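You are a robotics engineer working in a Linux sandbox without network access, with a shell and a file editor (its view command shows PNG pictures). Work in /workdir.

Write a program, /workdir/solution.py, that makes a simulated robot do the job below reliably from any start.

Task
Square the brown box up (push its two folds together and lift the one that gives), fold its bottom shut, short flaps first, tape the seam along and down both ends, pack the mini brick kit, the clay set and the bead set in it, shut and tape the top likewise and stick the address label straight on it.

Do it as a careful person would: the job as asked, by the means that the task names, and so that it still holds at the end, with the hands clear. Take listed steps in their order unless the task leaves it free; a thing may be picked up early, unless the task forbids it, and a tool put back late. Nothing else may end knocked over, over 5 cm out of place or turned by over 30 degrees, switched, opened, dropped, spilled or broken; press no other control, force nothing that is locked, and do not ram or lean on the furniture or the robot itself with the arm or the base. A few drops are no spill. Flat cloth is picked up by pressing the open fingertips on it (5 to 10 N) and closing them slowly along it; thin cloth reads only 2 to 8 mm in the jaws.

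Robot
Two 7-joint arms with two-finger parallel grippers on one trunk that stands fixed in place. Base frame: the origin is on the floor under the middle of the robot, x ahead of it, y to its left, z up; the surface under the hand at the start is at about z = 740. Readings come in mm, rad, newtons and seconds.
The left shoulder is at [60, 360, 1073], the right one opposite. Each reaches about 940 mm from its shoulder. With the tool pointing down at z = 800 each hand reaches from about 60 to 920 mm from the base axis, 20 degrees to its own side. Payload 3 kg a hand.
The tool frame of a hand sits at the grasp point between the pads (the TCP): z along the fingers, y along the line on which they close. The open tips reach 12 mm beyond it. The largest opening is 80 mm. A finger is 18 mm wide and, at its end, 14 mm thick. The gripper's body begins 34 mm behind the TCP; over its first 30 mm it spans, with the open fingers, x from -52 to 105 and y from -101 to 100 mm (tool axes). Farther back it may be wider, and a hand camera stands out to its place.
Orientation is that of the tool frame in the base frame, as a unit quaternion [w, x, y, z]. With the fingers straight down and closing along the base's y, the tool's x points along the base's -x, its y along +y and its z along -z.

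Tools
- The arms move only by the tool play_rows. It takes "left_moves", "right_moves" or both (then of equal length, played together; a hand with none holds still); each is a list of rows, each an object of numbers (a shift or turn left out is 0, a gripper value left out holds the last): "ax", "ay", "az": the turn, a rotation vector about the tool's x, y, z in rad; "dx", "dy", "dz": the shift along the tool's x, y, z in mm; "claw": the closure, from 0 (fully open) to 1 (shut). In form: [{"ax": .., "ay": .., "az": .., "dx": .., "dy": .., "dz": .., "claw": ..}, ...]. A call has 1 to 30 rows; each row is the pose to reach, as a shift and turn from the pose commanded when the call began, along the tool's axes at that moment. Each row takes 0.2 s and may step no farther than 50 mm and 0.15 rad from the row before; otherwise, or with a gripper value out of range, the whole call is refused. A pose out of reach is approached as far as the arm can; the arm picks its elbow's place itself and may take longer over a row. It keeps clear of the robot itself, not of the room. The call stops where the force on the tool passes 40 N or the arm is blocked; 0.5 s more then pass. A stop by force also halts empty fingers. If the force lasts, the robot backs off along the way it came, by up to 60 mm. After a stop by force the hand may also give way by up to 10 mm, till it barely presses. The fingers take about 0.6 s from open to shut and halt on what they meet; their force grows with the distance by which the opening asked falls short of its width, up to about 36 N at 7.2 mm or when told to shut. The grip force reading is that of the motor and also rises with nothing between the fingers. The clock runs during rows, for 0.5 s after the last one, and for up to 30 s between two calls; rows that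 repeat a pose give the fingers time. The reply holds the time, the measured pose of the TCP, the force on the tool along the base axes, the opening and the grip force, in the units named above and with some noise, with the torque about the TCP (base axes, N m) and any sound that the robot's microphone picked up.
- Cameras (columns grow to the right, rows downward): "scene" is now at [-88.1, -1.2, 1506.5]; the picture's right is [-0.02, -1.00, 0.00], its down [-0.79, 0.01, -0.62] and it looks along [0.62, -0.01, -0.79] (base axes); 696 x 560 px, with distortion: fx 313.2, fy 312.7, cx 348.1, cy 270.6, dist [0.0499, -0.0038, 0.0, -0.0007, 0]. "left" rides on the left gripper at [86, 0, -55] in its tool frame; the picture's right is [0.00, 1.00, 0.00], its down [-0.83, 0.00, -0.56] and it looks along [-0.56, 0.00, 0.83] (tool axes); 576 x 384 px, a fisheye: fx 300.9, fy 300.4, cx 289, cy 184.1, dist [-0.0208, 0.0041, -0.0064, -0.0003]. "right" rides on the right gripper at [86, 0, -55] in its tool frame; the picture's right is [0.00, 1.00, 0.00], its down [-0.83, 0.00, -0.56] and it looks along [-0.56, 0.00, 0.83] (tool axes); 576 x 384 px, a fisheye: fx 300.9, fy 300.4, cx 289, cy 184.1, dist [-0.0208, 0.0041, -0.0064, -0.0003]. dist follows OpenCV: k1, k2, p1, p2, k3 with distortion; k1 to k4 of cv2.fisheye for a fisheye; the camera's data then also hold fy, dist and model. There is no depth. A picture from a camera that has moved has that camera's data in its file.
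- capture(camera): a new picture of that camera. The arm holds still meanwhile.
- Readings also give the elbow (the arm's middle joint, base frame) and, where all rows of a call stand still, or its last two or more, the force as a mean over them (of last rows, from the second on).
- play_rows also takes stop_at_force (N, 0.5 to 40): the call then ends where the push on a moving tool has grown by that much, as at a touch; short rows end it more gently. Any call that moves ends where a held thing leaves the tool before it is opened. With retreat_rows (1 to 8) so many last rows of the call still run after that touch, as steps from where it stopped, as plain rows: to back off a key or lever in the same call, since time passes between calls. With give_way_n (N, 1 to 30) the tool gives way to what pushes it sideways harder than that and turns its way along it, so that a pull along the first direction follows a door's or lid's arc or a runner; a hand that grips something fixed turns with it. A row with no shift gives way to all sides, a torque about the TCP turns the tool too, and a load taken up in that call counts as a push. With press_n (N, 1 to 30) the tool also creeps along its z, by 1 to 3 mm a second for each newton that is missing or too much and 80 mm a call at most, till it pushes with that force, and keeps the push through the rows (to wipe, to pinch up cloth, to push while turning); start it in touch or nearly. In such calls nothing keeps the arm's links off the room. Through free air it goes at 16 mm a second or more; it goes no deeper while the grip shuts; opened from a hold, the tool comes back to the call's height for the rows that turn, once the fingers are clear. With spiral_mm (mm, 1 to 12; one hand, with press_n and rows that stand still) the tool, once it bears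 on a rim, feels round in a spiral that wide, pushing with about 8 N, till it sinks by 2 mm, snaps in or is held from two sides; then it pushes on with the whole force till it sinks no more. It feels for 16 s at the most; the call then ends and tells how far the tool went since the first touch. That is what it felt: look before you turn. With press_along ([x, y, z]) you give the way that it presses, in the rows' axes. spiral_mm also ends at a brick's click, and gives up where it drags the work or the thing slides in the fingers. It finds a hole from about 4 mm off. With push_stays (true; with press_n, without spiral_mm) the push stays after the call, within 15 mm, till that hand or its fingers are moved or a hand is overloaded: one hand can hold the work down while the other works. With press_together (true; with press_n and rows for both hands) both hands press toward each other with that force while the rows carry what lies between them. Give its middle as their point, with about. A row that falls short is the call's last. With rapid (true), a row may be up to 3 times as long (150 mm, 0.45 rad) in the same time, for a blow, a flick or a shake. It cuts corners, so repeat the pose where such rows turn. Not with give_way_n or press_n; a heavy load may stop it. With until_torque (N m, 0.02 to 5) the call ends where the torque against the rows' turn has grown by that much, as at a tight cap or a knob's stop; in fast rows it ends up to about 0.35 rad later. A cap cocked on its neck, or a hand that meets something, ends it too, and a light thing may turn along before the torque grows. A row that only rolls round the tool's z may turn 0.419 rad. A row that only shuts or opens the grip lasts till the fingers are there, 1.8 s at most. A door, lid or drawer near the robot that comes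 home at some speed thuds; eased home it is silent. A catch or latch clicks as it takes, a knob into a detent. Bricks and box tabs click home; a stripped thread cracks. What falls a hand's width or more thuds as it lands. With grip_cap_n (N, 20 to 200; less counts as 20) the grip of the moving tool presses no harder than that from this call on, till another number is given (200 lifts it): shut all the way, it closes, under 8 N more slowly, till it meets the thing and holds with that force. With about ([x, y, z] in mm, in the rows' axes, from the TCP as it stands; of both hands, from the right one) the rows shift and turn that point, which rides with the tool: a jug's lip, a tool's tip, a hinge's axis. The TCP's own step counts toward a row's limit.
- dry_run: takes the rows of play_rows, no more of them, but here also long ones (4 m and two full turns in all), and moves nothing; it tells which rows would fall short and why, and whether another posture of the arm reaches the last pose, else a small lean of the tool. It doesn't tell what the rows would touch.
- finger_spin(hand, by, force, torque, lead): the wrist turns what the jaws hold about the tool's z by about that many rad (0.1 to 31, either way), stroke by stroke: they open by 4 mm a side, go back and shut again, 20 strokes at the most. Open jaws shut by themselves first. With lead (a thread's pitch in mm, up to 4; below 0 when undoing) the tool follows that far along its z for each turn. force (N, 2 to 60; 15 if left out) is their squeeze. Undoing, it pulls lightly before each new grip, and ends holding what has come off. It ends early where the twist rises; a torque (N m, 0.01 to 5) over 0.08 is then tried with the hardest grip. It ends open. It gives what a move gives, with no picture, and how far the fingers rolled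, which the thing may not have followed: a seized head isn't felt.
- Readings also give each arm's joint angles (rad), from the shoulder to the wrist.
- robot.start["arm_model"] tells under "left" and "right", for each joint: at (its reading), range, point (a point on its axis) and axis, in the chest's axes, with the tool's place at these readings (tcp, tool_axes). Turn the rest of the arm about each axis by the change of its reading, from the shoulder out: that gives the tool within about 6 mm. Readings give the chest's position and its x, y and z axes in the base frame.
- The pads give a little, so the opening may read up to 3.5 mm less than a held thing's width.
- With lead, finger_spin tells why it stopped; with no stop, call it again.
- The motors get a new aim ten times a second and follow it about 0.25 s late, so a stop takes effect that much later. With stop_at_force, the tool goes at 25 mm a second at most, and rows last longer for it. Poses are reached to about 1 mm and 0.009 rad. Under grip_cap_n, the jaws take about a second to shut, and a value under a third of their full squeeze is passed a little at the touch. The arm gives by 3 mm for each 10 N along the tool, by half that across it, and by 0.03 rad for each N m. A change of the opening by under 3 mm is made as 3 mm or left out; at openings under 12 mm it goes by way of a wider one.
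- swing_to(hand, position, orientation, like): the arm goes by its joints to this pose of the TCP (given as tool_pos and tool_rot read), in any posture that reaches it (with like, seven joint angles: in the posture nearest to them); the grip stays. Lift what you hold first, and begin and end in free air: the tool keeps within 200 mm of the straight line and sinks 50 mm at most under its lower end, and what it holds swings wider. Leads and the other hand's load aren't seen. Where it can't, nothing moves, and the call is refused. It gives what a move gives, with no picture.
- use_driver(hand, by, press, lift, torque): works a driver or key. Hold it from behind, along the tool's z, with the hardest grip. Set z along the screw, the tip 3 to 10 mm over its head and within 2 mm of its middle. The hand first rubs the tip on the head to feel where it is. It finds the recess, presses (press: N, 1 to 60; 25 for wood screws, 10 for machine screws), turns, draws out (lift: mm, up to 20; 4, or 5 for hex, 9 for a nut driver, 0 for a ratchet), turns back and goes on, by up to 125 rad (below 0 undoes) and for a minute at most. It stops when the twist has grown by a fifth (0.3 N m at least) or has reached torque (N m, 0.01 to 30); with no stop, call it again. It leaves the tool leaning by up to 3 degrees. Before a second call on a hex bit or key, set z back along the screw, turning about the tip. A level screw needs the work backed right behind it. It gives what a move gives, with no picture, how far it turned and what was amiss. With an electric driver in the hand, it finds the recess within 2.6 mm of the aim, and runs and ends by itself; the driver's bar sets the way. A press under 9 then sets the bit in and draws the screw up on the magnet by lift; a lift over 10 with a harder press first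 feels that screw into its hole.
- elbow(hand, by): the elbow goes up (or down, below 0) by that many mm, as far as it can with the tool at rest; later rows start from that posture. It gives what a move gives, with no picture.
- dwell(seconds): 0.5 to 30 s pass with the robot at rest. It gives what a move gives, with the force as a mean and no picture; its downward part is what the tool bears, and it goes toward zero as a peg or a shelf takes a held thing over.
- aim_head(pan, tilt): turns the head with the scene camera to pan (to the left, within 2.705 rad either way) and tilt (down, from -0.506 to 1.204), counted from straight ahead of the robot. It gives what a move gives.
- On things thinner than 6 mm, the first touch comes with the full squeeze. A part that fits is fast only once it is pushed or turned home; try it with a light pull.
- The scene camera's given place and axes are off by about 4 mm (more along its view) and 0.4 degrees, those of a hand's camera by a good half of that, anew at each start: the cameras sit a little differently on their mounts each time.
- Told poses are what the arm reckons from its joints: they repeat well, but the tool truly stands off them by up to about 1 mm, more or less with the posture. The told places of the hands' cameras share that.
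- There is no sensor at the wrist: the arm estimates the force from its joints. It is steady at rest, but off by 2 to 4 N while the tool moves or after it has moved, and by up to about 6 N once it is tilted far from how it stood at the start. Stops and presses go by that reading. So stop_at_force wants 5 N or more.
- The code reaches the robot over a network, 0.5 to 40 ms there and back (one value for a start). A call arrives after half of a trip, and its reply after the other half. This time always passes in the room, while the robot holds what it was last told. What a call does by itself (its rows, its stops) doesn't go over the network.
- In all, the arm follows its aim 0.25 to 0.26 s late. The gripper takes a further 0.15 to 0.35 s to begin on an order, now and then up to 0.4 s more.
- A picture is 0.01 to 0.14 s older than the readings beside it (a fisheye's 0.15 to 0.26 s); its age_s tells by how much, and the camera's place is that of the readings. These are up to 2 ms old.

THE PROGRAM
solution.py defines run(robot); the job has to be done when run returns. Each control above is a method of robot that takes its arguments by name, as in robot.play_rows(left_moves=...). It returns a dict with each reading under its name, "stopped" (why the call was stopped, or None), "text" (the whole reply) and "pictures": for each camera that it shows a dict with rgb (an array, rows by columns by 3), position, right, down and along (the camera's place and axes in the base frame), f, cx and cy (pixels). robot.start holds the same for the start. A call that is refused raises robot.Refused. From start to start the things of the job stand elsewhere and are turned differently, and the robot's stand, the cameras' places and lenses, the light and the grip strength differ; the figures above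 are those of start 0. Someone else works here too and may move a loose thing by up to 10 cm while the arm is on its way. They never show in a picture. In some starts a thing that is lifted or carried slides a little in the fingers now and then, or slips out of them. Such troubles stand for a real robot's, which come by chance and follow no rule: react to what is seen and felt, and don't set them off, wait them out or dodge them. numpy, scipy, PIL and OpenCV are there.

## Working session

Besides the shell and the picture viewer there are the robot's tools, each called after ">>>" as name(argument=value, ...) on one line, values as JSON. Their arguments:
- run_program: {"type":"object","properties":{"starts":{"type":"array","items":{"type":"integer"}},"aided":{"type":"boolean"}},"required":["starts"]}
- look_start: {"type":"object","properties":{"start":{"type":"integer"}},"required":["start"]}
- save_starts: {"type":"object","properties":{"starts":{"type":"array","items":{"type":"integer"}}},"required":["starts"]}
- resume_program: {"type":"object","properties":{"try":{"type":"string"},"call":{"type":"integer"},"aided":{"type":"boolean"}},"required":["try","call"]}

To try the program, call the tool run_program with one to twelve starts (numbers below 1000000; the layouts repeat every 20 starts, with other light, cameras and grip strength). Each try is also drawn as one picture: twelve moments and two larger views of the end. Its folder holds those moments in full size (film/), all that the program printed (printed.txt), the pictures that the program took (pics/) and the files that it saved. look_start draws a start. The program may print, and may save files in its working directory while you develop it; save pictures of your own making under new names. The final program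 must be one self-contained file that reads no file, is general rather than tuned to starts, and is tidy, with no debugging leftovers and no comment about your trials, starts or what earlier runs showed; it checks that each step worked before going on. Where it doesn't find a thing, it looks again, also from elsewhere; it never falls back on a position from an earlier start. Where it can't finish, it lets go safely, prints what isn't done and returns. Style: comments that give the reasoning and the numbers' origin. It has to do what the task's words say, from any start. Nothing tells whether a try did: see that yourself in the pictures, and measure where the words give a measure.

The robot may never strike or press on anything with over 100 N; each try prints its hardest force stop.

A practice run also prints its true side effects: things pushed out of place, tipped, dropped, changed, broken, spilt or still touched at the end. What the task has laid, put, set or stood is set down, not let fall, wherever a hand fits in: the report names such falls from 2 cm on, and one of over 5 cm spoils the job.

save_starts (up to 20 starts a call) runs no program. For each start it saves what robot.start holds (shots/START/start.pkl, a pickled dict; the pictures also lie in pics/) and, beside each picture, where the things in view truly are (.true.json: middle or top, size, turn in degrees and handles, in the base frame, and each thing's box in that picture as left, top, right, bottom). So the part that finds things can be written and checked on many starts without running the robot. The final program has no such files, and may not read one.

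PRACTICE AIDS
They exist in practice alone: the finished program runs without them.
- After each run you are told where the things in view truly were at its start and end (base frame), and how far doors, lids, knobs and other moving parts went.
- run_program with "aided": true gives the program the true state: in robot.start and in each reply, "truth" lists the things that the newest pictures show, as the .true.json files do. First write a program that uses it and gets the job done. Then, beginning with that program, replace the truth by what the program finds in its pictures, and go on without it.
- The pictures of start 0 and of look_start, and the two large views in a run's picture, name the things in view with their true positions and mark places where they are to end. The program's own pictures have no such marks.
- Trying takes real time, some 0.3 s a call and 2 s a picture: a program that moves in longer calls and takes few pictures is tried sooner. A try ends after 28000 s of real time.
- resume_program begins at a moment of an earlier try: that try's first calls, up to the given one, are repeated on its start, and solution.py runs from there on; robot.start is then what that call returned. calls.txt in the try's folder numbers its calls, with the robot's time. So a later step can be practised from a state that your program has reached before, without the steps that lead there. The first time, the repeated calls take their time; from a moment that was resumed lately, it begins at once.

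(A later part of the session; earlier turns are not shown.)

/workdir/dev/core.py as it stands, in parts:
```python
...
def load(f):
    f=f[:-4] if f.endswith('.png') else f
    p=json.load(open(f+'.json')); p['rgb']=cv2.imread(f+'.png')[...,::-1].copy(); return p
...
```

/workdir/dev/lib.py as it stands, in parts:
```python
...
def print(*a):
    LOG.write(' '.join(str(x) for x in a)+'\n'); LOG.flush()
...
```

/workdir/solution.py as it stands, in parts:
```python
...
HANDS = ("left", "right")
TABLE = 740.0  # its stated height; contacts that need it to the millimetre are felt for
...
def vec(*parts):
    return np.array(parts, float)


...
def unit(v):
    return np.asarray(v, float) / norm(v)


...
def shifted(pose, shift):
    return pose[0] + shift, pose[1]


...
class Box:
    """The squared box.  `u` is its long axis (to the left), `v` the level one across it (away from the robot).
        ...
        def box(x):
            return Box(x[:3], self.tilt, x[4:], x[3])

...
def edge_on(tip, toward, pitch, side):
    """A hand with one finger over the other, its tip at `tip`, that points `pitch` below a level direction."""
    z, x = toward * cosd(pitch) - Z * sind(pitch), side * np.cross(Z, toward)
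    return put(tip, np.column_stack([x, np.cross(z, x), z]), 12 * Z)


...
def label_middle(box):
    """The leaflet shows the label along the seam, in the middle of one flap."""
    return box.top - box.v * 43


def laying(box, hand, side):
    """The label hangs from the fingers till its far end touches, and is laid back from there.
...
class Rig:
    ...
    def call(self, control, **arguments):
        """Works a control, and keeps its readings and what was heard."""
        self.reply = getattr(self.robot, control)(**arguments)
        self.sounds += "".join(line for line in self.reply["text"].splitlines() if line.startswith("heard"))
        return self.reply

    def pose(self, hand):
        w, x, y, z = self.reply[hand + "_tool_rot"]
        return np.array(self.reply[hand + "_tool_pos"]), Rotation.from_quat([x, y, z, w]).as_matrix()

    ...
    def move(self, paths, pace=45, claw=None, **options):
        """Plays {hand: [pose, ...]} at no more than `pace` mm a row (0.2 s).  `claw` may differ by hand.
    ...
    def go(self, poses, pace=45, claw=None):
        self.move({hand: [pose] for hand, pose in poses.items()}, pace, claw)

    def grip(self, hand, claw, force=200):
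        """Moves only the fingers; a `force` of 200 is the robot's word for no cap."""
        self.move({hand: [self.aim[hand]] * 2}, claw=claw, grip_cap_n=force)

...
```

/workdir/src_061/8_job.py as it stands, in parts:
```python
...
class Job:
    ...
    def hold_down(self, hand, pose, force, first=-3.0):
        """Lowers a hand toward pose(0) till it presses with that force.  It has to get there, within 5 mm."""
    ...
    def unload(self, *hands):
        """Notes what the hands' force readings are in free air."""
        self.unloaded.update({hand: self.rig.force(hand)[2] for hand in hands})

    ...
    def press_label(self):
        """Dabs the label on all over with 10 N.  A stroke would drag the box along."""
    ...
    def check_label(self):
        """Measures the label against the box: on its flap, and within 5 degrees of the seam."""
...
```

```bash
cd /workdir; cat dev/harness.py; sed -n 1,45p src/2_arms.py; grep -n "class Box" -A50 src/4_things.py
```

```text
# ================================================================================== DEV HARNESS
import pickle, base64, time, traceback, sys, builtins
np.set_printoptions(suppress=True, precision=1, linewidth=220)
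LOG = open('log.txt', 'w')
def log(*a):
    LOG.write(' '.join(str(x) for x in a).replace('np.float64', '') + '\n'); LOG.flush()
class Proxy:
    def __init__(s, robot, n, T):
        s.r = robot; s.n = n; s.T = T; s.Refused = robot.Refused; s.start = dict(robot.start); s.note(s.start); s.clock = s.start.get('clock', 0); s.last = s.start
    def note(s, r):
        for t in r.get('truth') or []: s.T[t['name']] = t
    def __getattr__(s, name):
        f = getattr(s.r, name)
        def g(**k):
            fr = sys._getframe(1); where = []
            while fr:
                if fr.f_code.co_name not in ('call', 'g', '<lambda>', 'run', '<module>', 'move', 'go') and fr.f_locals.get('self').__class__.__name__ in ('Job', 'Rig'): where.append(fr.f_code.co_name)
                fr = fr.f_back
            try: r = f(**k)
            except s.r.Refused as e:
                log('   REFUSED', name, e); raise
            s.n += 1
            for t in r.get('truth') or []:
                old = s.T.get(t['name'])
                if old and t['name'] in ('red tape gun', 'mini brick kit', 'clay set', 'bead set', 'label feeder', 'brown box'):
                    d = norm(np.subtract(t['centre'], old['centre'])); rr = r if 'left_tool_pos' in r else s.last
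                    near = min(norm(np.subtract(rr[h + '_tool_pos'], old['centre'])) for h in HANDS)
                    if d > 15 and max(rr[h + '_finger_force'] for h in HANDS) < 4 and (t['name'] != 'brown box' or max(norm(rr[h + '_ft_force']) for h in HANDS) < 6 and where[:1] not in (['carry'], ['open_up'], ['set_creases'])):
                        log(f"   MOVED {t['name']} {old['centre']} -> {t['centre']} yaw {old['yaw']}->{t['yaw']} tilt {t.get('tilt')} hand at {near:.0f}")
            s.note(r)
            if name == 'play_rows' and 'left_joint angles' in s.last: record('rows', k, {h: (s.last[h + '_joint angles'], r[h + '_joint angles'], s.rig.aim[h]) for h in HANDS}, r['stopped'] or 'out of reach' in r['text'])
            if name == 'dry_run':
                log(f'  #{s.n} dry', *k, r['text'][:330] if 'short' in r['text'] else 'ok'); return r
            if name == 'capture': log(f'  #{s.n} capture', k['camera']); return r
            s.clock = r['clock']; s.last = r
            o = f"  #{s.n} {r['clock']:.0f}s {where[0] if where else ''}{'' if name == 'play_rows' else ' ' + name}"
            for h in HANDS:
                if h + '_moves' in k or k.get('hand') == h or norm(r[h + '_ft_force']) > 6:
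                    o += f" {h[0].upper()}{np.round(r[h + '_tool_pos']).astype(int)} F{np.round(r[h + '_ft_force']).astype(int)} w{r[h + '_grip_width']:.1f}"
                    if norm(r[h + '_wrist_torque']) > .45: o += f" T{np.array(r[h + '_wrist_torque'])}"
            for t in r.get('truth') or []:
                for h in HANDS:
                    if t['name'] in ('red tape gun', 'mini brick kit', 'clay set', 'bead set', 'address label') and r[h + '_finger_force'] > 4:
                        w, x, y, z = r[h + '_tool_rot']; d = (np.array(t['centre']) - r[h + '_tool_pos']) @ Rotation.from_quat([x, y, z, w]).as_matrix()
                        if norm(d) < 90: o += f" {t['name'][-3:]}@{np.round(d).astype(int)} y{t['yaw']:.0f} t{t.get('tilt', 0):.0f} g{r[h + '_finger_force']:.0f}"
            (cl, rl), (cr, rr) = (s.arms[h].balls(np.array([r[h + '_joint angles']])) for h in HANDS); d = cdist(cl[0], cr[0]) - rl[:, None] - rr
            bad = r['stopped'] or 'out of reach' in r['text']
            if d.min() < 40 or bad: o += f" gap{d.min():.0f}{tuple(int(x) for x in np.unravel_index(d.argmin(), d.shape))}"
            if bad or name == 'swing_to': o += ''.join(f" q{h[0]}{np.array(r[h + '_joint angles'])}" for h in HANDS if bad or h == k['hand'])
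            if r['stopped']: o += ' STOP ' + str(r['stopped'])
            for line in r['text'].splitlines():
                if line.startswith('heard') or 'out of reach' in line: o += ' | ' + line[:420]
            log(o + ' ' + s.brief())
            return r
        return g
    def brief(s):
        if 'brown box left wall' not in s.T: return ''
        T = s.T; o = f"box{np.round(T['brown box']['centre']).astype(int)} y{T['brown box']['yaw']:.0f} w{T['brown box left wall']['now']:.0f} "
        for end in ('bottom', 'top'):
            o += end[0] + ','.join(f"{T[k]['now']:.0f}" if k in T else '?' for k in (f'brown box {w} {end} flap' for w in ('left', 'right', 'back', 'front'))) + ' '
        o = o.replace('  ', ' ')
        if o == getattr(s, 'said', None): return ''
        s.said = o; return o
    def box_place(s):
        T = s.T
        if not all(f'brown box {w} wall' in T for w in ('back',)): return None
        a, b = np.array(T['brown box']['centre']), np.array(T['brown box back wall']['centre'])
        return np.r_[(a + b) / 2, T['brown box']['yaw'], T['brown box']['tilt']]
TRUE_NAMES = {'brown box': 'brown box', 'brick kit': 'mini brick kit', 'tape gun': 'red tape gun', 'leaflet': 'box leaflet'}
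def true_place(k, g):
    c = vec(*g['centre'][:2], g['yaw'])
    if k == 'brown box': c[:2] += 85 * heading(c[2])[:2]; c[2] += 180
    if k == 'box leaflet': c[2] += 90; c[:2] -= 92 * heading(c[2])[:2]
    if k == 'address label': c[2] += 270
    return c
RECORD = open('record.pkl', 'wb')
def record(*a): pickle.dump(a, RECORD); RECORD.flush()
def instrument(P):
    v0 = View.__init__
    def init(self, pic, balls, cast=None, shift=0.0):
        v0(self, pic, balls, cast, shift); self.n = P.n; record('view', P.n, {k: v for k, v in pic.items() if k != 'rgb'}, balls, cast, shift)
    View.__init__ = init
    f0 = Thing.find
    def find(self, views):
        record('find', self.name, self.place, [v.n for v in views], dict(P.T))
        t = time.process_time(); ok = f0(self, views); k = TRUE_NAMES.get(self.name, self.name); o = f'  find {self.name}: {self.place if ok else "NO"} ({time.process_time() - t:.1f}s)'
        if ok and k in P.T:
            e = self.place - true_place(k, P.T[k]); e[2] = wrap(e[2], 180); o += f' err {e}'
        log(o); return ok
    Thing.find = find
    r0 = Box.refit
    def refit(self, views, *a, **k):
        record('refit', freeze(self), [v.n for v in views], a, k, dict(P.T))
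        box, match = r0(self, views, *a, **k)
        log(f'  refit {self.place} -> {box.place} skew {box.skew:.1f} flaps {box.flaps.round()} match {match:.2f} true {P.box_place()}'); return box, match
    Box.refit = refit
def run(robot):
    state = pickle.loads(base64.b64decode(RESUME)) if RESUME else None
    P = Proxy(robot, state['n'] if state else 0, state['T'] if state else {})
    if state:
        P.start.update({k: v for k, v in state['last'].items() if k not in P.start}); P.start['arm_model'] = state['arm_model']
    job = Job(P); P.rig = job.rig; P.arms = job.rig.arms; instrument(P)
    if state:
        job.__dict__.update(thaw(state['job'])); job.rig.aim, job.rig.casts, job.rig.first = state['aim'], state['casts'], state['first']; job.rig.shifts = state.get('shifts', {})
    first = state['k'] if state else 0; marks = {}; stages0 = job.stages; skip = [first]
    class Halt(BaseException): pass
    def mark(k):
        marks.setdefault(k, pickle.dumps(dict(k=k, n=P.n, T=P.T, job=freeze({a: b for a, b in job.__dict__.items() if a not in ('rig', 'stages', 'clear_hands')}), aim=job.rig.aim, casts=job.rig.casts, shifts=job.rig.shifts, first=job.rig.first,
                                     arm_model=P.start['arm_model'], last={a: b for a, b in P.last.items() if a not in ('pictures', 'truth')})))
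        pickle.dump(marks, open('marks.pkl', 'wb'))
    def wrapped(k, step):
        def f():
            if k < skip[0]: return
            skip[0] = 0; t = time.process_time(); mark(k)
            if k >= STOP: raise Halt
            log(f'== {k} {step.__name__} (call {P.n}, {P.clock:.0f}s)')
            try: step()
            except Exception as e:
                log(traceback.format_exc()); builtins.print(f'[{k} {step.__name__} call {P.n}]', end=' ')
                if not RETRY: builtins.print(repr(e)); raise Halt
                raise
            log(f'   cpu {time.process_time() - t:.1f}')
        return f
    count = itertools.count()
    job.stages = lambda: [(what, [wrapped(next(count), step) for step in steps]) for what, steps in stages0()]
    try: job.work(); mark(next(count))
    except Halt: pass
    except Exception: log(traceback.format_exc()); builtins.print(traceback.format_exc()[-400:])
    if 'after' in globals(): after(job, P)
    log(f'== end (call {P.n}, {P.clock:.0f}s)')
def freeze(o):
    if isinstance(o, dict): return {k: freeze(v) for k, v in o.items()}
    if isinstance(o, list): return [freeze(v) for v in o]
    if type(o).__name__ in ('Thing', 'Label', 'Leaflet', 'Box', 'FlatBox'): return {'__class__': type(o).__name__, **o.__dict__}
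    return o
def thaw(o):
    if isinstance(o, list): return [thaw(v) for v in o]
    if isinstance(o, dict) and '__class__' in o:
        if o['__class__'] == 'Box': return Box(o['place'], o['tilt'], o['flaps'], o['skew'])
        n = o['name']
        t = FlatBox() if n == 'brown box' else Label() if o['__class__'] == 'Label' else Leaflet() if o['__class__'] == 'Leaflet' else set_of(n) if n in SETS else Thing(n, o['colour'], o['shape'], o['body'])
        t.place = o['place']; return t
    if isinstance(o, dict): return {k: thaw(v) for k, v in o.items()}
    return o
# ---------------------------------------------------------------------------------- the arms
# Balls (x, y, z, radius; tool axes) that wrap the gripper's body (202 mm wide), its camera and the wrist.
HAND_BALLS = np.array([(0, 70, -70, 38), (0, -70, -70, 38), (0, 0, -70, 46), (90, 0, -65, 22),
                       (0, 0, -125, 55), (0, 0, -175, 58), (0, 0, -235, 55)], float)
LINK = 63  # the radius of the balls that wrap the arm's links: that of the joints' housings
SHOULDER, FOREARM = [0, 1, 6, 10], [2, 3, 8, 9, 12, 13]  # which of them wrap what
MAST = vec(-200, 0)  # the post that carries the head, behind the arms


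class Arm:
    """One arm's kinematics, for many postures at once.

    The robot follows rows with the least joint motion, so where a path takes the joints depends on
    the posture it starts from.  Playing the path here first shows which postures stay off the limits.
    """

    def __init__(self, start, hand):
        model = start["arm_model"][hand]
        chest, origin = np.array(start["chest axes"]).T, np.array(start["chest position"])
        self.zero = np.array(model["at"])
        self.low, self.high = np.array(model["range"]).T
        self.points = np.array(model["point"]) @ chest.T + origin
        self.axes = np.array([unit(a) for a in model["axis"]]) @ chest.T
        self.tcp = chest @ model["tcp"] + origin
        self.tool = Rotation.from_matrix(chest @ np.array(model["tool_axes"]).T).as_matrix()
        self.cross = np.array([np.cross(np.eye(3), a) for a in self.axes])

    def forward(self, q):
        """TCP, tool axes, joint points and joint axes of the postures q."""
        angle = (q - self.zero)[..., None, None]
        turns = np.eye(3) + np.sin(angle) * self.cross + (1 - np.cos(angle)) * (self.cross @ self.cross)
        R = turns[:, 0]
        points, axes = [np.broadcast_to(self.points[0], (len(q), 3))], [R @ self.axes[0]]
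        for j in range(1, 7):
            points.append(points[-1] + R @ (self.points[j] - self.points[j - 1]))
            axes.append(R @ self.axes[j])
            R = R @ turns[:, j]
        tcp = points[-1] + R @ (self.tcp - self.points[6])
        return tcp, R @ self.tool, np.stack(points, 1), np.stack(axes, 1)

    def approach(self, q, pose, damping=1e-4):
        """One least-motion step toward a pose (damped least squares); also the miss (m or rad) before that step."""
        tcp, R, points, axes = self.forward(q)
        twist = pose[1] @ R.transpose(0, 2, 1)
        sine = (twist - twist.transpose(0, 2, 1))[:, (2, 0, 1), (1, 2, 0)] / 2
172:class Box:
173-    """The squared box.  `u` is its long axis (to the left), `v` the level one across it (away from the robot).
174-
175-    `tilt` is its turn about u: 0 upright, 90 lying with the top flaps away from the robot, 180 on its top flaps.
176-    `flaps` holds how far each flap is folded in: bottom then top, of each the short ones (+u, -u) and the long ones
177-    (+v, -v when upright).  `skew` is how far its walls are off square.
178-    """
179-
180-    def __init__(self, place, tilt, flaps=(0,) * 8, skew=0.0):
181-        self.place, self.tilt, self.flaps, self.skew = np.array(place, float), tilt, np.array(flaps, float), skew
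182-        self.u = heading(place[2])
183-        self.v = np.cross(self.u, Z)
184-        height = {0: HALF_HIGH, 90: HALF_WIDE, 180: LONG_HINGE + FLAP - 1}[tilt]
185-        self.centre = vec(place[0], place[1], TABLE + height)
186-        self.top = self.centre + Z * HALF_HIGH
187-        self.axes = turn(self.u, tilt) @ np.column_stack([self.v, self.u, Z])
188-        self.upper = slice(0, 4) if tilt == 180 else slice(4, 8)  # the flaps that point up
189-
190-    @property
191-    def splayed(self):
192-        return bool(self.flaps[self.upper][2:].mean() < -45)
193-
194-    def with_flaps(self, short, long):
195-        """The same box with its upper flaps at these angles."""
196-        flaps = self.flaps.copy()
197-        flaps[self.upper] = short, short, long, long
198-        return Box(self.place, self.tilt, flaps, self.skew)
199-
200-    def moved(self, place, tilt=None):
201-        return Box(place, self.tilt if tilt is None else tilt, self.flaps, self.skew)
202-
203-    def parts(self):
204-        """The walls as one block, and the flaps."""
205-        parts = [brick((-HALF_WIDE, HALF_WIDE), (-HALF_LONG, HALF_LONG), (-50.5, 50.5))]
206-        sides = ((Y, HALF_LONG, SHORT_HINGE, 82), (-Y, HALF_LONG, SHORT_HINGE, 82),
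207-                 (X, HALF_WIDE, LONG_HINGE, 120), (-X, HALF_WIDE, LONG_HINGE, 120))
208-        for angle, (up, (out, reach, hinge, half)) in zip(self.flaps, itertools.product((-Z, Z), sides)):
209-            along = up * cosd(angle) - out * sind(angle)
210-            side = np.cross(out, up)
211-            board = brick((0, FLAP), (-half, half), (-BOARD / 2, BOARD / 2))
212-            parts.append(out * (reach - BOARD / 2) + up * hinge + board @ [along, side, np.cross(along, side)])
213-        shear = np.eye(3) + np.outer(Y, X) * math.tan(math.radians(self.skew))
214-        return [self.centre + part @ (self.axes @ shear).T for part in parts]
215-
216-    def obstacle(self):
217-        """Solid up to its highest flap, or a hand might be planned astride a thin board."""
218-        walls, *flaps = [part - Z * TABLE for part in self.moved((0, 0, 0)).parts()]
219-        lid = walls * (1, 1, 0) + Z * np.vstack(flaps)[:, 2].max()
220-        return Thing("brown box", "brown", [lid, *flaps], place=self.place)
221-
222-    def room(self):
```

```bash
cd /workdir; python - <<'E'
import pickle
st=pickle.load(open('shots/4/start.pkl','rb'))
am=st['arm_model']
s=f'''

ARM_MODEL = {am!r}
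CHEST = {st["chest position"]!r}, {st["chest axes"]!r}
np.set_printoptions(suppress=True, precision=1, linewidth=220)
class Spy:
    def __init__(s, robot):
        s.r = robot; s.Refused = robot.Refused; s.start = dict(robot.start); s.start["arm_model"] = ARM_MODEL
        s.start.setdefault("chest position", CHEST[0]); s.start.setdefault("chest axes", CHEST[1])
    def __getattr__(s, name):
        f = getattr(s.r, name)
        def g(**k):
            r = f(**k)
            if "clock" in r:
                print(name, r["clock"], *[(h[0], np.round(r[h + "_tool_pos"]).astype(int).tolist(), r[h + "_grip_width"], round(r[h + "_ft_force"][2])) for h in HANDS if h + "_moves" in k or k.get("hand") == h],
                      [(t["centre"], t["yaw"], t["tilt"]) for t in r.get("truth", []) if t["name"] == "address label"])
            return r
        return g

def begin(robot):
    job = Job(Spy(robot)); rig = job.rig
    p, R = rig.pose("left")
    back = -unit(R[:, 2] * (1, 1, 0))
    mid = p + R[:, 2] * 12 - back * 30
    v = np.cross(back, Z)
    c = mid + v * 43
    job.box = Box((c[0], c[1], math.degrees(math.atan2(back[1], back[0]))), 0, (90,) * 8)
    job.sets = []; job.edge = (vec(300, -150, TABLE), X)
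    job.label.place = vec(647, 69, 194)
    side = 1 if R[:, 0] @ np.cross(Z, -back) > 0 else -1
    way = laying(job.box, "left", side)
    print(job.box.place, way[7][0], p)
    rig.aim["left"] = (p, R)
    return job, rig, way
'''
open('dev/probe_base.py','w').write(s)
open('dev/probe104c.py','w').write('''
def run(robot):
    job, rig, way = begin(robot)
    rig.call("dwell", seconds=1)
    rig.grip("left", 0.9)
    rig.move({"left": way[8:]}, 5)
    job.press_label()
    job.check_label()
''')
E
cat src/[1-8]_*.py dev/probe_base.py dev/probe104c.py > solution.py; python -c "compile(open('solution.py').read(),'s','exec')"; grep -n "class Planner" -A25 src/7_plan.py
```

```text
8:class Planner:
9-    """Chooses where on the table each stage is done, by the room there and by what the arms can do."""
10-
11-    ROOM = 5      # the least distance planned from anything; the cameras err by 2 to 3 mm
12-    EASY = 0.12   # rad from the joints' limits that is good enough
13-    GUN_POINTS = (np.vstack(GUN_BODY) - GUN_GRIP) @ GUN_GRASP[1]  # the held gun, in tool axes
14-
15-    def __init__(self, rig, edge, gun, fixed, loose):
16-        self.rig, self.edge, self.gun, self.fixed, self.loose = rig, edge, gun, fixed, loose
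17-
18-    def inside(self, points):
19-        """How far points lie in from the table's near edge."""
20-        return (points - self.edge[0])[..., :2] @ self.edge[1][:2]
21-
22-    def ease(self, *stages):
23-        """The ease of the hardest of these paths; the rest are not played once one is hopeless."""
24-        worst = 0.5
25-        for paths in stages:
26-            worst = min(worst, self.rig.choices(paths)[0][0])
27-            if worst < 0:
28-                break
29-        return worst
30-
31-    def pick(self, options, points, stages):
32-        """The first option that has room and is easy, else the easiest.
33-
```

>>> resume_program(try="runs/061_start104", call=618, aided=true)

```text
start 104: the program ran to its end; ended at 790 s after 33 calls; force stops 0; side effects: none; picture: runs/065_start104/film.png
truly, at the start (base frame, mm): brown box middle [492.0, -159.0, 742.0], turned -87.0 degrees; mini brick kit middle [485.0, 158.0, 760.0], turned -93.0 degrees; brown box inside top [447.0, -162.0, 828.0], turned -87.0 degrees; clay set middle [589.0, 257.0, 760.0], turned 79.0 degrees; bead set middle [775.0, -167.0, 757.0], turned -148.0 degrees; address label middle [647.0, 69.0, 815.0], turned -76.0 degrees; brown box back top flap middle [594.0, -325.0, 752.0], turned to 0.0 degrees (shut 90.0, open 0.0); brown box back wall middle [500.0, -329.0, 752.0], turned to 178.0 degrees (shut 90.0, open 0.0); brown box back bottom flap middle [407.0, -334.0, 752.0], turned to 0.0 degrees (shut 90.0, open 0.0); brown box front top flap middle [586.0, -155.0, 742.0], turned to 0.0 degrees (shut 90.0, open 0.0); red tape gun middle [679.0, -551.0, 769.0], turned 14.0 degrees; brown box left top flap middle [580.0, -120.0,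 749.0], turned to 0.0 degrees (shut 90.0, open 0.0); label feeder middle [672.0, 76.0, 777.0], turned -76.0 degrees; brown box left wall middle [490.0, -124.0, 749.0], turned to 2.0 degrees (shut 90.0, open 0.0); brown box front bottom flap middle [398.0, -164.0, 742.0], turned to 0.0 degrees (shut 90.0, open 0.0); brown box left bottom flap middle [400.0, -129.0, 749.0], turned to 0.0 degrees (shut 90.0, open 0.0)
truly, at the end (base frame, mm): brown box middle [541.0, -173.0, 792.0], turned -114.0 degrees; address label middle [421.0, -126.0, 845.0], turned 157.0 degrees; brown box left top flap middle [493.0, -68.0, 839.0], turned to 89.9 degrees (shut 90.0, open 0.0); brown box right top flap middle [428.0, -211.0, 839.0], turned to 89.9 degrees (shut 90.0, open 0.0); brown box left wall middle [509.0, -28.0, 792.0], turned to 88.6 degrees (shut 90.0, open 0.0); brown box back top flap middle [420.0, -124.0, 843.0], turned to 90.2 degrees (shut 90.0, open 0.0); brown box front top flap middle [501.0, -155.0, 843.0], turned to 90.2 degrees (shut 90.0, open 0.0); brown box right wall middle [411.0, -251.0, 792.0], turned to 88.6 degrees (shut 90.0, open 0.0); label feeder middle [672.0, 76.0, 777.0], turned -76.0 degrees; brown box back wall middle [380.0, -106.0, 792.0], turned to 91.4 degrees (shut 90.0, open 0.0); red tape gun middle [679.0, -548.0, 769.0], turned 15.0 degrees
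truly, parts that move: brown box back top flap turns from 90 (shut) to 0 (open) degrees: 0 at the start, 0 to 90.2 on the way, 90.2 at the end; brown box back wall turns from 90 (shut) to 0 (open) degrees: 178 at the start, 91.4 to 178 on the way, 91.4 at the end; brown box back bottom flap turns from 90 (shut) to 0 (open) degrees: 0 at the start, 0 to 0 on the way, 0 at the end; brown box front top flap turns from 90 (shut) to 0 (open) degrees: 0 at the start, 0 to 90.2 on the way, 90.2 at the end; brown box left top flap turns from 90 (shut) to 0 (open) degrees: 0 at the start, 0 to 90 on the way, 89.9 at the end; brown box left wall turns from 90 (shut) to 0 (open) degrees: 2 at the start, 2 to 88.6 on the way, 88.6 at the end; brown box front bottom flap turns from 90 (shut) to 0 (open) degrees: 0 at the start, 0 to 0 on the way, 0 at the end; brown box left bottom flap turns from 90 (shut) to 0 (open) degrees: 0 at the start, 0 to 0 on the way, 0 at the end
[ 456.5 -149.4   68.5] [430.  -99.3 882.3] [430.  -99.3 882.5]
dwell 746.2 [([416.0, -144.0, 865.0], 159.0, 14)]
play_rows 747.5 ('l', [430, -99, 883], 8.7, -1) [([416.0, -142.0, 864.0], 159.0, 12)]
play_rows 751.4 ('l', [446, -58, 916], 7.4, -2) [([421.0, -126.0, 845.0], 157.0, 0)]
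play_rows 753.2 ('l', [446, -58, 1131], 7.4, 0) ('r', [501, -446, 1130], 31.9, 0) [([421.0, -126.0, 845.0], 157.0, 0)]
play_rows 756.2 ('l', [415, -134, 1131], 40.5, 0) ('r', [499, -476, 1130], 40.1, 0) [([421.0, -126.0, 845.0], 157.0, 0)]
play_rows 758.9 ('l', [416, -134, 864], 40.5, -2) [([421.0, -126.0, 845.0], 157.0, 0)]
play_rows 759.6 ('l', [416, -134, 860], 40.5, -1) [([421.0, -126.0, 845.0], 157.0, 0)]
play_rows 760.3 ('l', [417, -134, 858], 40.5, 0) [([421.0, -126.0, 845.0], 157.0, 0)]
play_rows 761.0 ('l', [417, -134, 858], 40.5, 3) [([421.0, -126.0, 845.0], 157.0, 0)]
play_rows 761.7 ('l', [417, -134, 858], 40.7, 6) [([421.0, -126.0, 845.0], 157.0, 0)]
play_rows 762.5 ('l', [417, -134, 858], 40.7, 9) [([421.0, -126.0, 845.0], 157.0, 0)]
play_rows 763.2 ('l', [416, -133, 863], 40.5, -2) [([421.0, -126.0, 845.0], 157.0, 0)]
play_rows 764.1 ('l', [417, -134, 864], 40.5, -3) [([421.0, -126.0, 845.0], 157.0, 0)]
play_rows 766.4 ('l', [408, -156, 857], 40.7, 11) [([421.0, -126.0, 845.0], 157.0, 0)]
play_rows 768.7 ('l', [400, -177, 857], 40.5, 8) [([421.0, -126.0, 845.0], 157.0, 0)]
play_rows 771.8 ('l', [426, -112, 857], 40.7, 11) [([421.0, -126.0, 845.0], 157.0, 0)]
play_rows 774.1 ('l', [434, -92, 857], 40.7, 9) [([421.0, -126.0, 845.0], 157.0, 0)]
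play_rows 774.8 ('l', [434, -91, 863], 40.5, -2) [([421.0, -126.0, 845.0], 157.0, 0)]
play_rows 776.1 ('l', [434, -91, 863], 4.8, -2) [([421.0, -126.0, 845.0], 157.0, 0)]
play_rows 778.2 ('l', [431, -98, 857], 5.1, 9) [([421.0, -126.0, 845.0], 157.0, 0)]
play_rows 781.0 ('l', [417, -134, 857], 5.1, 9) [([421.0, -126.0, 845.0], 157.0, 0)]
play_rows 783.7 ('l', [403, -169, 857], 4.9, 9) [([421.0, -126.0, 845.0], 157.0, 0)]
play_rows 784.6 ('l', [402, -169, 894], 4.8, -2) [([421.0, -126.0, 845.0], 157.0, 0)]
play_rows 786.3 ('l', [402, -169, 1130], 4.8, -2) ('r', [500, -476, 1130], 40.1, 1) [([421.0, -126.0, 845.0], 157.0, 0)]
play_rows 790.0 ('l', [511, 90, 1130], 79.8, 0) ('r', [512, -389, 1130], 80.0, -1) [([421.0, -126.0, 845.0], 157.0, 0)]
```

```bash
cd /workdir; cat >> dev/probe_base.py <<'E'

def snap(rig, tag, cams=("left",)):
    from PIL import Image
    for cam in cams:
        Image.fromarray(rig.robot.capture(camera=cam)["pictures"][cam]["rgb"]).save(f"p_{tag}_{cam}.png")

def lay_pose(job, along, up, pitch):
    p, R = job.rig.aim["left"]
    back = job.box.u
    side = 1 if R[:, 0] @ np.cross(Z, -back) > 0 else -1
    return edge_on(label_middle(job.box) + back * along + Z * up, -back, pitch, side)
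E
sed -i 's/for t in r.get("truth", \[\]) if t\["name"\] == "address label"\])/for t in r.get("truth", []) if t["name"] in ("address label", "brown box")])/' dev/probe_base.py
cat > dev/probe104d.py <<'E'

def run(robot):
    job, rig, way = begin(robot)
    P = lambda *a: lay_pose(job, *a)
    rig.move({"left": [P(33, 20, 70), P(36, 12, 85)]}, 5); snap(rig, "0")
    rig.move({"left": [P(37, 6, 90)]}, 3); snap(rig, "1")
    rig.grip("left", 0.85); snap(rig, "2")
    rig.move({"left": [P(44, 8, 90)]}, 4); snap(rig, "3")
    rig.move({"left": [P(52, 14, 90)]}, 4); snap(rig, "4")
    rig.move({"left": [P(65, 22, 90), P(75, 60, 90)]}, 5); snap(rig, "5")
E
cat src/[1-8]_*.py dev/probe_base.py dev/probe104d.py > solution.py
cat > dev/strip.py <<'E'
import sys,glob
from PIL import Image
fs=sorted(glob.glob(f'/workdir/runs/{sys.argv[1]}_start*/p_*_left.png'))
W=Image.new('RGB',(576*3,384*((len(fs)+2)//3)))
for i,f in enumerate(fs): W.paste(Image.open(f),(576*(i%3),384*(i//3)))
W.save('/tmp/m.png')
E
```

```text
(no output)
```

>>> resume_program(try="runs/061_start104", call=618, aided=true)

```text
start 104: the program ran to its end; ended at 755 s after 12 calls; force stops 0; side effects: none; picture: runs/066_start104/film.png
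truly, at the start (base frame, mm): brown box middle [492.0, -159.0, 742.0], turned -87.0 degrees; mini brick kit middle [485.0, 158.0, 760.0], turned -93.0 degrees; brown box inside top [447.0, -162.0, 828.0], turned -87.0 degrees; clay set middle [589.0, 257.0, 760.0], turned 79.0 degrees; bead set middle [775.0, -167.0, 757.0], turned -148.0 degrees; address label middle [647.0, 69.0, 815.0], turned -76.0 degrees; brown box back top flap middle [594.0, -325.0, 752.0], turned to 0.0 degrees (shut 90.0, open 0.0); brown box back wall middle [500.0, -329.0, 752.0], turned to 178.0 degrees (shut 90.0, open 0.0); brown box back bottom flap middle [407.0, -334.0, 752.0], turned to 0.0 degrees (shut 90.0, open 0.0); brown box front top flap middle [586.0, -155.0, 742.0], turned to 0.0 degrees (shut 90.0, open 0.0); red tape gun middle [679.0, -551.0, 769.0], turned 14.0 degrees; brown box left top flap middle [580.0, -120.0, 749.0], turned to 0.0 degrees (shut 90.0, open 0.0); label feeder middle [672.0, 76.0, 777.0], turned -76.0 degrees; brown box left wall middle [490.0, -124.0, 749.0], turned to 2.0 degrees (shut 90.0, open 0.0); brown box front bottom flap middle [398.0, -164.0, 742.0], turned to 0.0 degrees (shut 90.0, open 0.0); brown box left bottom flap middle [400.0, -129.0, 749.0], turned to 0.0 degrees (shut 90.0, open 0.0)
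truly, at the end (base frame, mm): brown box middle [547.0, -156.0, 792.0], turned -116.0 degrees; address label middle [432.0, -99.0, 845.0], turned 154.0 degrees; brown box back top flap middle [428.0, -101.0, 843.0], turned to 90.2 degrees (shut 90.0, open 0.0); brown box left top flap middle [504.0, -49.0, 839.0], turned to 89.9 degrees (shut 90.0, open 0.0); brown box front top flap middle [508.0, -136.0, 843.0], turned to 90.2 degrees (shut 90.0, open 0.0); brown box back wall middle [390.0, -82.0, 792.0], turned to 91.4 degrees (shut 90.0, open 0.0); brown box right top flap middle [433.0, -189.0, 839.0], turned to 89.9 degrees (shut 90.0, open 0.0); brown box left wall middle [522.0, -10.0, 792.0], turned to 88.6 degrees (shut 90.0, open 0.0); brown box right wall middle [414.0, -228.0, 792.0], turned to 88.6 degrees (shut 90.0, open 0.0); label feeder middle [672.0, 76.0, 777.0], turned -76.0 degrees; red tape gun middle [679.0, -548.0, 769.0], turned 15.0 degrees
truly, parts that move: brown box back top flap turns from 90 (shut) to 0 (open) degrees: 0 at the start, 0 to 90.3 on the way, 90.2 at the end; brown box back wall turns from 90 (shut) to 0 (open) degrees: 178 at the start, 91.4 to 178 on the way, 91.4 at the end; brown box back bottom flap turns from 90 (shut) to 0 (open) degrees: 0 at the start, 0 to 0 on the way, 0 at the end; brown box front top flap turns from 90 (shut) to 0 (open) degrees: 0 at the start, 0 to 90.2 on the way, 90.2 at the end; brown box left top flap turns from 90 (shut) to 0 (open) degrees: 0 at the start, 0 to 90 on the way, 89.9 at the end; brown box left wall turns from 90 (shut) to 0 (open) degrees: 2 at the start, 2 to 88.6 on the way, 88.6 at the end; brown box front bottom flap turns from 90 (shut) to 0 (open) degrees: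 0 at the start, 0 to 0 on the way, 0 at the end; brown box left bottom flap turns from 90 (shut) to 0 (open) degrees: 0 at the start, 0 to 0 on the way, 0 at the end
[ 456.5 -149.4   68.5] [430.  -99.3 882.3] [430.  -99.3 882.5]
play_rows 746.0 ('l', [429, -103, 878], 0.4, 16) [([542.0, -173.0, 792.0], -112.0, 90), ([417.0, -141.0, 864.0], 158.0, 0)]
play_rows 747.0 ('l', [428, -106, 878], 0.4, 25) [([542.0, -173.0, 792.0], -112.0, 90), ([417.0, -142.0, 864.0], 158.0, 0)]
play_rows 749.0 ('l', [428, -105, 878], 12.3, -1) [([542.0, -172.0, 792.0], -112.0, 90), ([418.0, -139.0, 864.0], 158.0, 1)]
play_rows 750.5 ('l', [433, -93, 865], 12.0, 0) [([543.0, -170.0, 792.0], -113.0, 90), ([422.0, -129.0, 861.0], 158.0, 0)]
play_rows 751.8 ('l', [436, -85, 872], 12.2, -3) [([544.0, -166.0, 792.0], -114.0, 90), ([424.0, -123.0, 864.0], 157.0, 8)]
play_rows 754.8 ('l', [444, -64, 917], 12.0, -1) [([547.0, -156.0, 792.0], -116.0, 90), ([432.0, -99.0, 845.0], 154.0, 0)]
```

```bash
cd /workdir; python dev/strip.py 066
```

```text
(no output)
```

View /tmp/m.png

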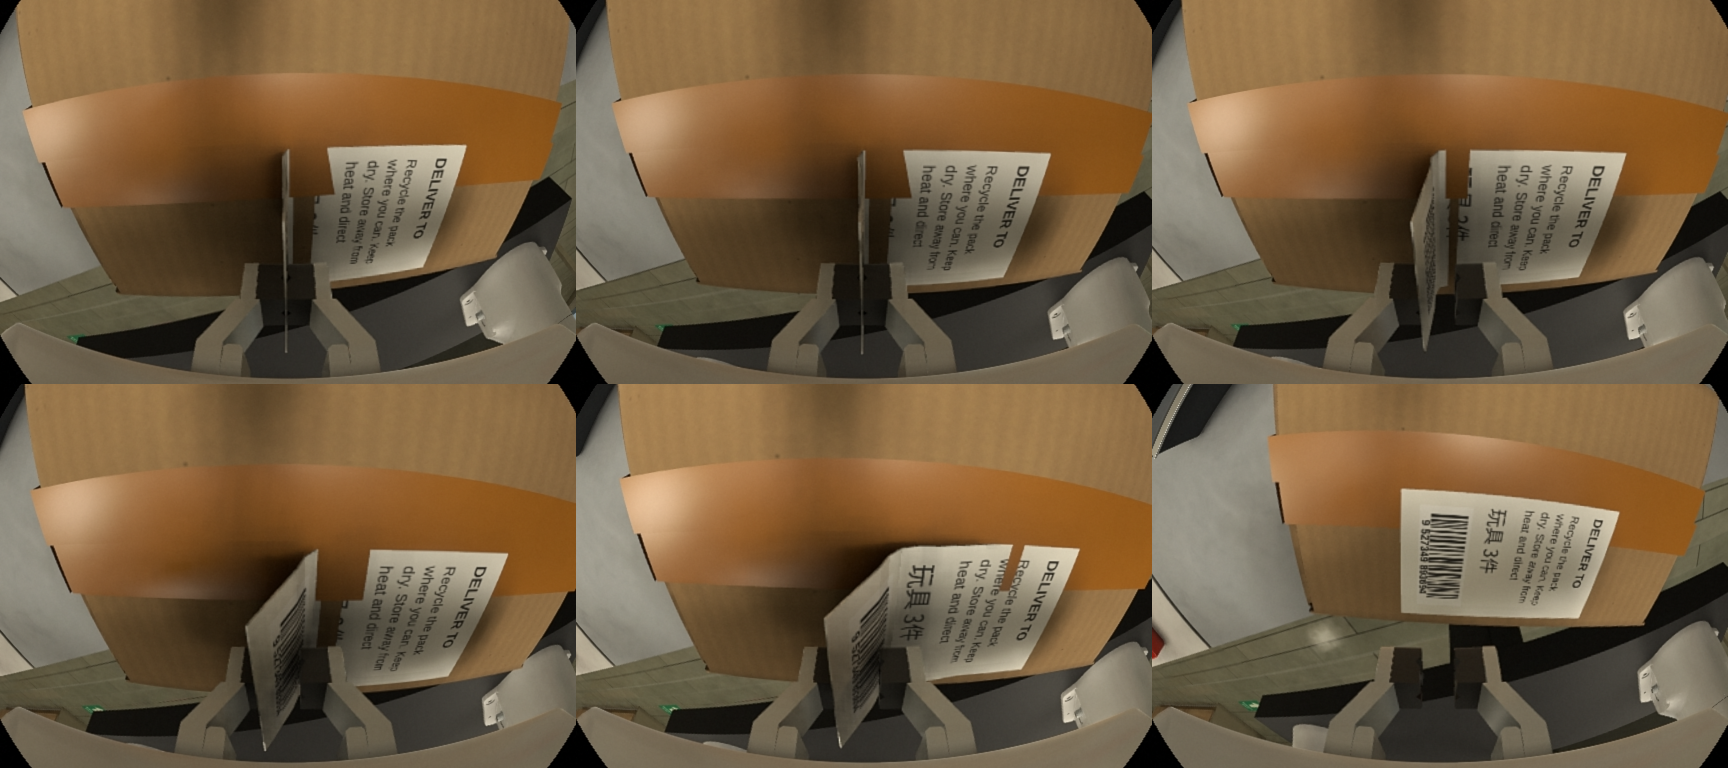

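```bash
cd /workdir; cat > dev/probe104d.py <<'E'

def run(robot):
    job, rig, way = begin(robot)
    P = lambda *a: lay_pose(job, *a)
    rig.grip("left", 0.9); snap(rig, "0")
    for i, up in enumerate((40, 55, 70, 90, 130)):
        rig.move({"left": [P(30, up, 55)]}, 5); snap(rig, str(i + 1))
E
cat src/[1-8]_*.py dev/probe_base.py dev/probe104d.py > solution.py
```

```text
(no output)
```

>>> resume_program(try="runs/061_start104", call=618, aided=true)

```text
start 104: the program ran to its end; ended at 753 s after 12 calls; force stops 0; side effects: none; picture: runs/067_start104/film.png
truly, at the start (base frame, mm): brown box middle [492.0, -159.0, 742.0], turned -87.0 degrees; mini brick kit middle [485.0, 158.0, 760.0], turned -93.0 degrees; brown box inside top [447.0, -162.0, 828.0], turned -87.0 degrees; clay set middle [589.0, 257.0, 760.0], turned 79.0 degrees; bead set middle [775.0, -167.0, 757.0], turned -148.0 degrees; address label middle [647.0, 69.0, 815.0], turned -76.0 degrees; brown box back top flap middle [594.0, -325.0, 752.0], turned to 0.0 degrees (shut 90.0, open 0.0); brown box back wall middle [500.0, -329.0, 752.0], turned to 178.0 degrees (shut 90.0, open 0.0); brown box back bottom flap middle [407.0, -334.0, 752.0], turned to 0.0 degrees (shut 90.0, open 0.0); brown box front top flap middle [586.0, -155.0, 742.0], turned to 0.0 degrees (shut 90.0, open 0.0); red tape gun middle [679.0, -551.0, 769.0], turned 14.0 degrees; brown box left top flap middle [580.0, -120.0, 749.0], turned to 0.0 degrees (shut 90.0, open 0.0); label feeder middle [672.0, 76.0, 777.0], turned -76.0 degrees; brown box left wall middle [490.0, -124.0, 749.0], turned to 2.0 degrees (shut 90.0, open 0.0); brown box front bottom flap middle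 [398.0, -164.0, 742.0], turned to 0.0 degrees (shut 90.0, open 0.0); brown box left bottom flap middle [400.0, -129.0, 749.0], turned to 0.0 degrees (shut 90.0, open 0.0)
truly, at the end (base frame, mm): brown box middle [540.0, -179.0, 792.0], turned -112.0 degrees; address label middle [419.0, -136.0, 845.0], turned 159.0 degrees; brown box back top flap middle [417.0, -134.0, 843.0], turned to 90.2 degrees (shut 90.0, open 0.0); brown box left top flap middle [489.0, -76.0, 839.0], turned to 89.9 degrees (shut 90.0, open 0.0); brown box front top flap middle [500.0, -163.0, 843.0], turned to 90.2 degrees (shut 90.0, open 0.0); brown box right top flap middle [428.0, -221.0, 839.0], turned to 89.9 degrees (shut 90.0, open 0.0); brown box back wall middle [377.0, -117.0, 792.0], turned to 91.4 degrees (shut 90.0, open 0.0); brown box left wall middle [504.0, -35.0, 792.0], turned to 88.6 degrees (shut 90.0, open 0.0); brown box right wall middle [413.0, -261.0, 792.0], turned to 88.6 degrees (shut 90.0, open 0.0); label feeder middle [672.0, 76.0, 777.0], turned -76.0 degrees; red tape gun middle [679.0, -548.0, 769.0], turned 15.0 degrees
truly, parts that move: brown box back top flap turns from 90 (shut) to 0 (open) degrees: 0 at the start, 0 to 90.2 on the way, 90.2 at the end; brown box back wall turns from 90 (shut) to 0 (open) degrees: 178 at the start, 91.4 to 178 on the way, 91.4 at the end; brown box back bottom flap turns from 90 (shut) to 0 (open) degrees: 0 at the start, 0 to 0 on the way, 0 at the end; brown box front top flap turns from 90 (shut) to 0 (open) degrees: 0 at the start, 0 to 90.2 on the way, 90.2 at the end; brown box left top flap turns from 90 (shut) to 0 (open) degrees: 0 at the start, 0 to 90 on the way, 89.9 at the end; brown box left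 wall turns from 90 (shut) to 0 (open) degrees: 2 at the start, 2 to 88.6 on the way, 88.6 at the end; brown box front bottom flap turns from 90 (shut) to 0 (open) degrees: 0 at the start, 0 to 0 on the way, 0 at the end; brown box left bottom flap turns from 90 (shut) to 0 (open) degrees: 0 at the start, 0 to 0 on the way, 0 at the end
[ 456.5 -149.4   68.5] [430.  -99.3 882.3] [430.  -99.3 882.5]
play_rows 746.0 ('l', [430, -99, 883], 8.7, -1) [([540.0, -179.0, 792.0], -112.0, 90), ([416.0, -142.0, 864.0], 159.0, 14)]
play_rows 747.2 ('l', [430, -100, 895], 8.7, -4) [([540.0, -179.0, 792.0], -112.0, 90), ([416.0, -143.0, 868.0], 159.0, 29)]
play_rows 748.5 ('l', [431, -100, 910], 8.7, -2) [([540.0, -179.0, 792.0], -112.0, 90), ([415.0, -146.0, 871.0], 159.0, 34)]
play_rows 749.7 ('l', [430, -99, 925], 8.7, -3) [([540.0, -179.0, 792.0], -112.0, 90), ([419.0, -136.0, 845.0], 159.0, 0)]
play_rows 751.1 ('l', [430, -99, 945], 8.7, -2) [([540.0, -179.0, 792.0], -112.0, 90), ([419.0, -136.0, 845.0], 159.0, 0)]
play_rows 753.4 ('l', [430, -99, 985], 8.7, -2) [([540.0, -179.0, 792.0], -112.0, 90), ([419.0, -136.0, 845.0], 159.0, 0)]
```

```bash
cd /workdir; python dev/strip.py 067
```

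```text
(no output)
```

View /tmp/m.png

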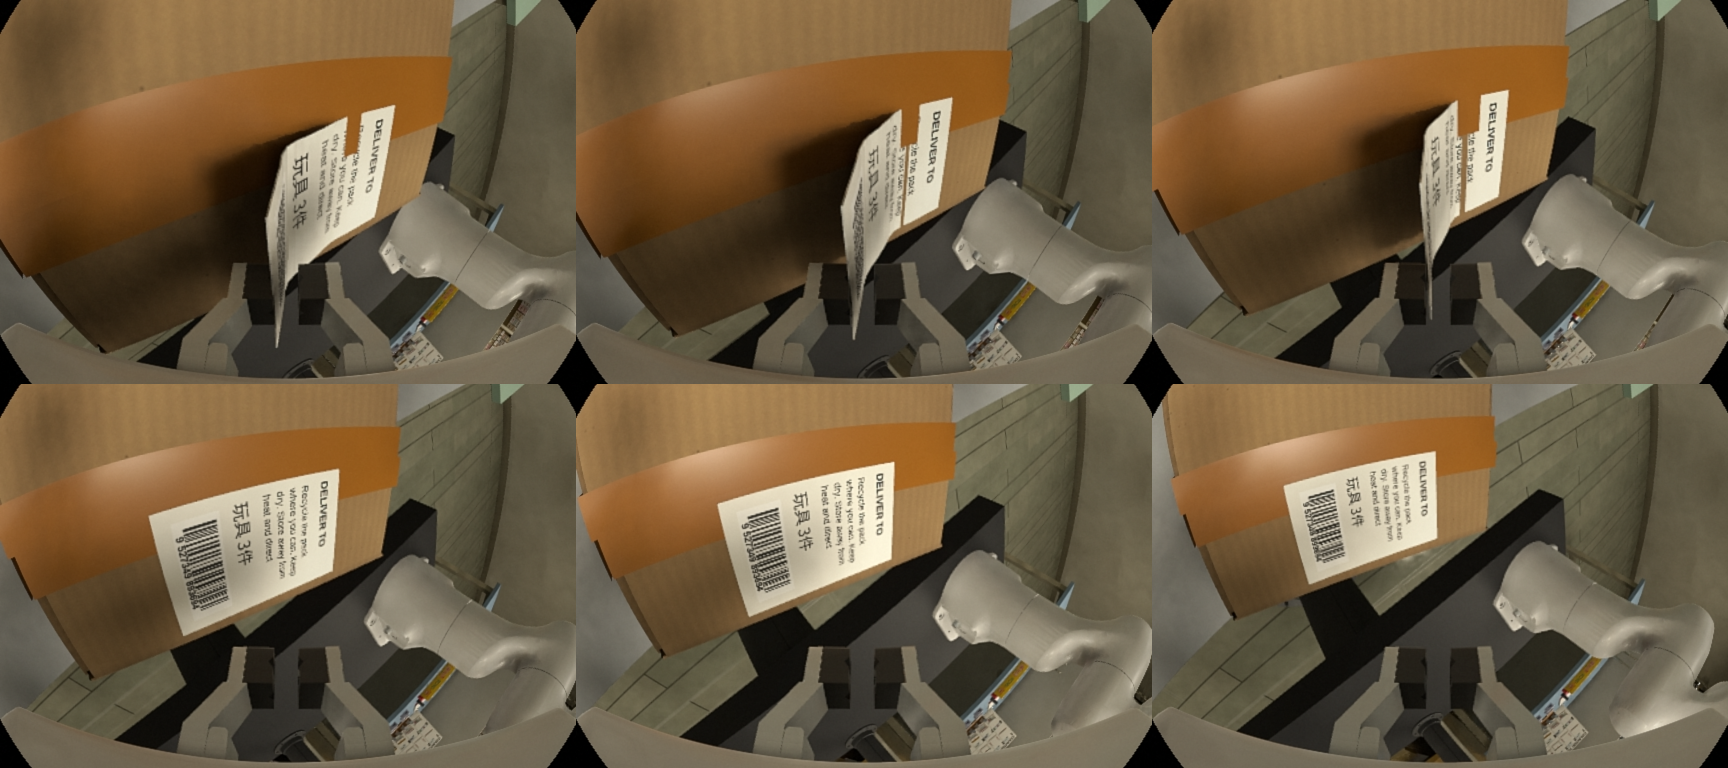

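```bash
cd /workdir; cat > dev/probe104d.py <<'E'

def run(robot):
    job, rig, way = begin(robot)
    P = lambda *a: lay_pose(job, *a)
    def pin(opening, up, pitch=96, along=-6):
        """The front finger's inner tip edge at (along, up)."""
        p, R = P(along, up, pitch)
        y = R[:, 1] * np.sign(R[:, 1] @ job.box.u)
        return p + y * opening / 2, R
    rig.grip("left", 0.9)
    rig.move({"left": [P(30, 22, 75), P(29, 19, 96)]}, 5); snap(rig, "0")
    for w in (18, 28, 38, 48):
        rig.move({"left": [pin(w, 19 - w / 8, along=36 - w)]}, 12, claw=1 - w / 80)
    snap(rig, "1")
    rig.go({"left": pin(48, 6, along=-8)}, 5); snap(rig, "2")
    job.unload("left")
    depth = job.hold_down("left", lambda d: pin(48, 1.5 - d), 8); snap(rig, "3")
    for w in (58, 69, 80):
        rig.move({"left": [pin(w, 1.5 - depth)]}, 12, claw=1 - w / 80)
    snap(rig, "4")
    rig.go({"left": shifted(rig.aim["left"], Z * 50)}, 10); snap(rig, "5")
E
cat src/[1-8]_*.py dev/probe_base.py dev/probe104d.py > solution.py
```

```text
(no output)
```

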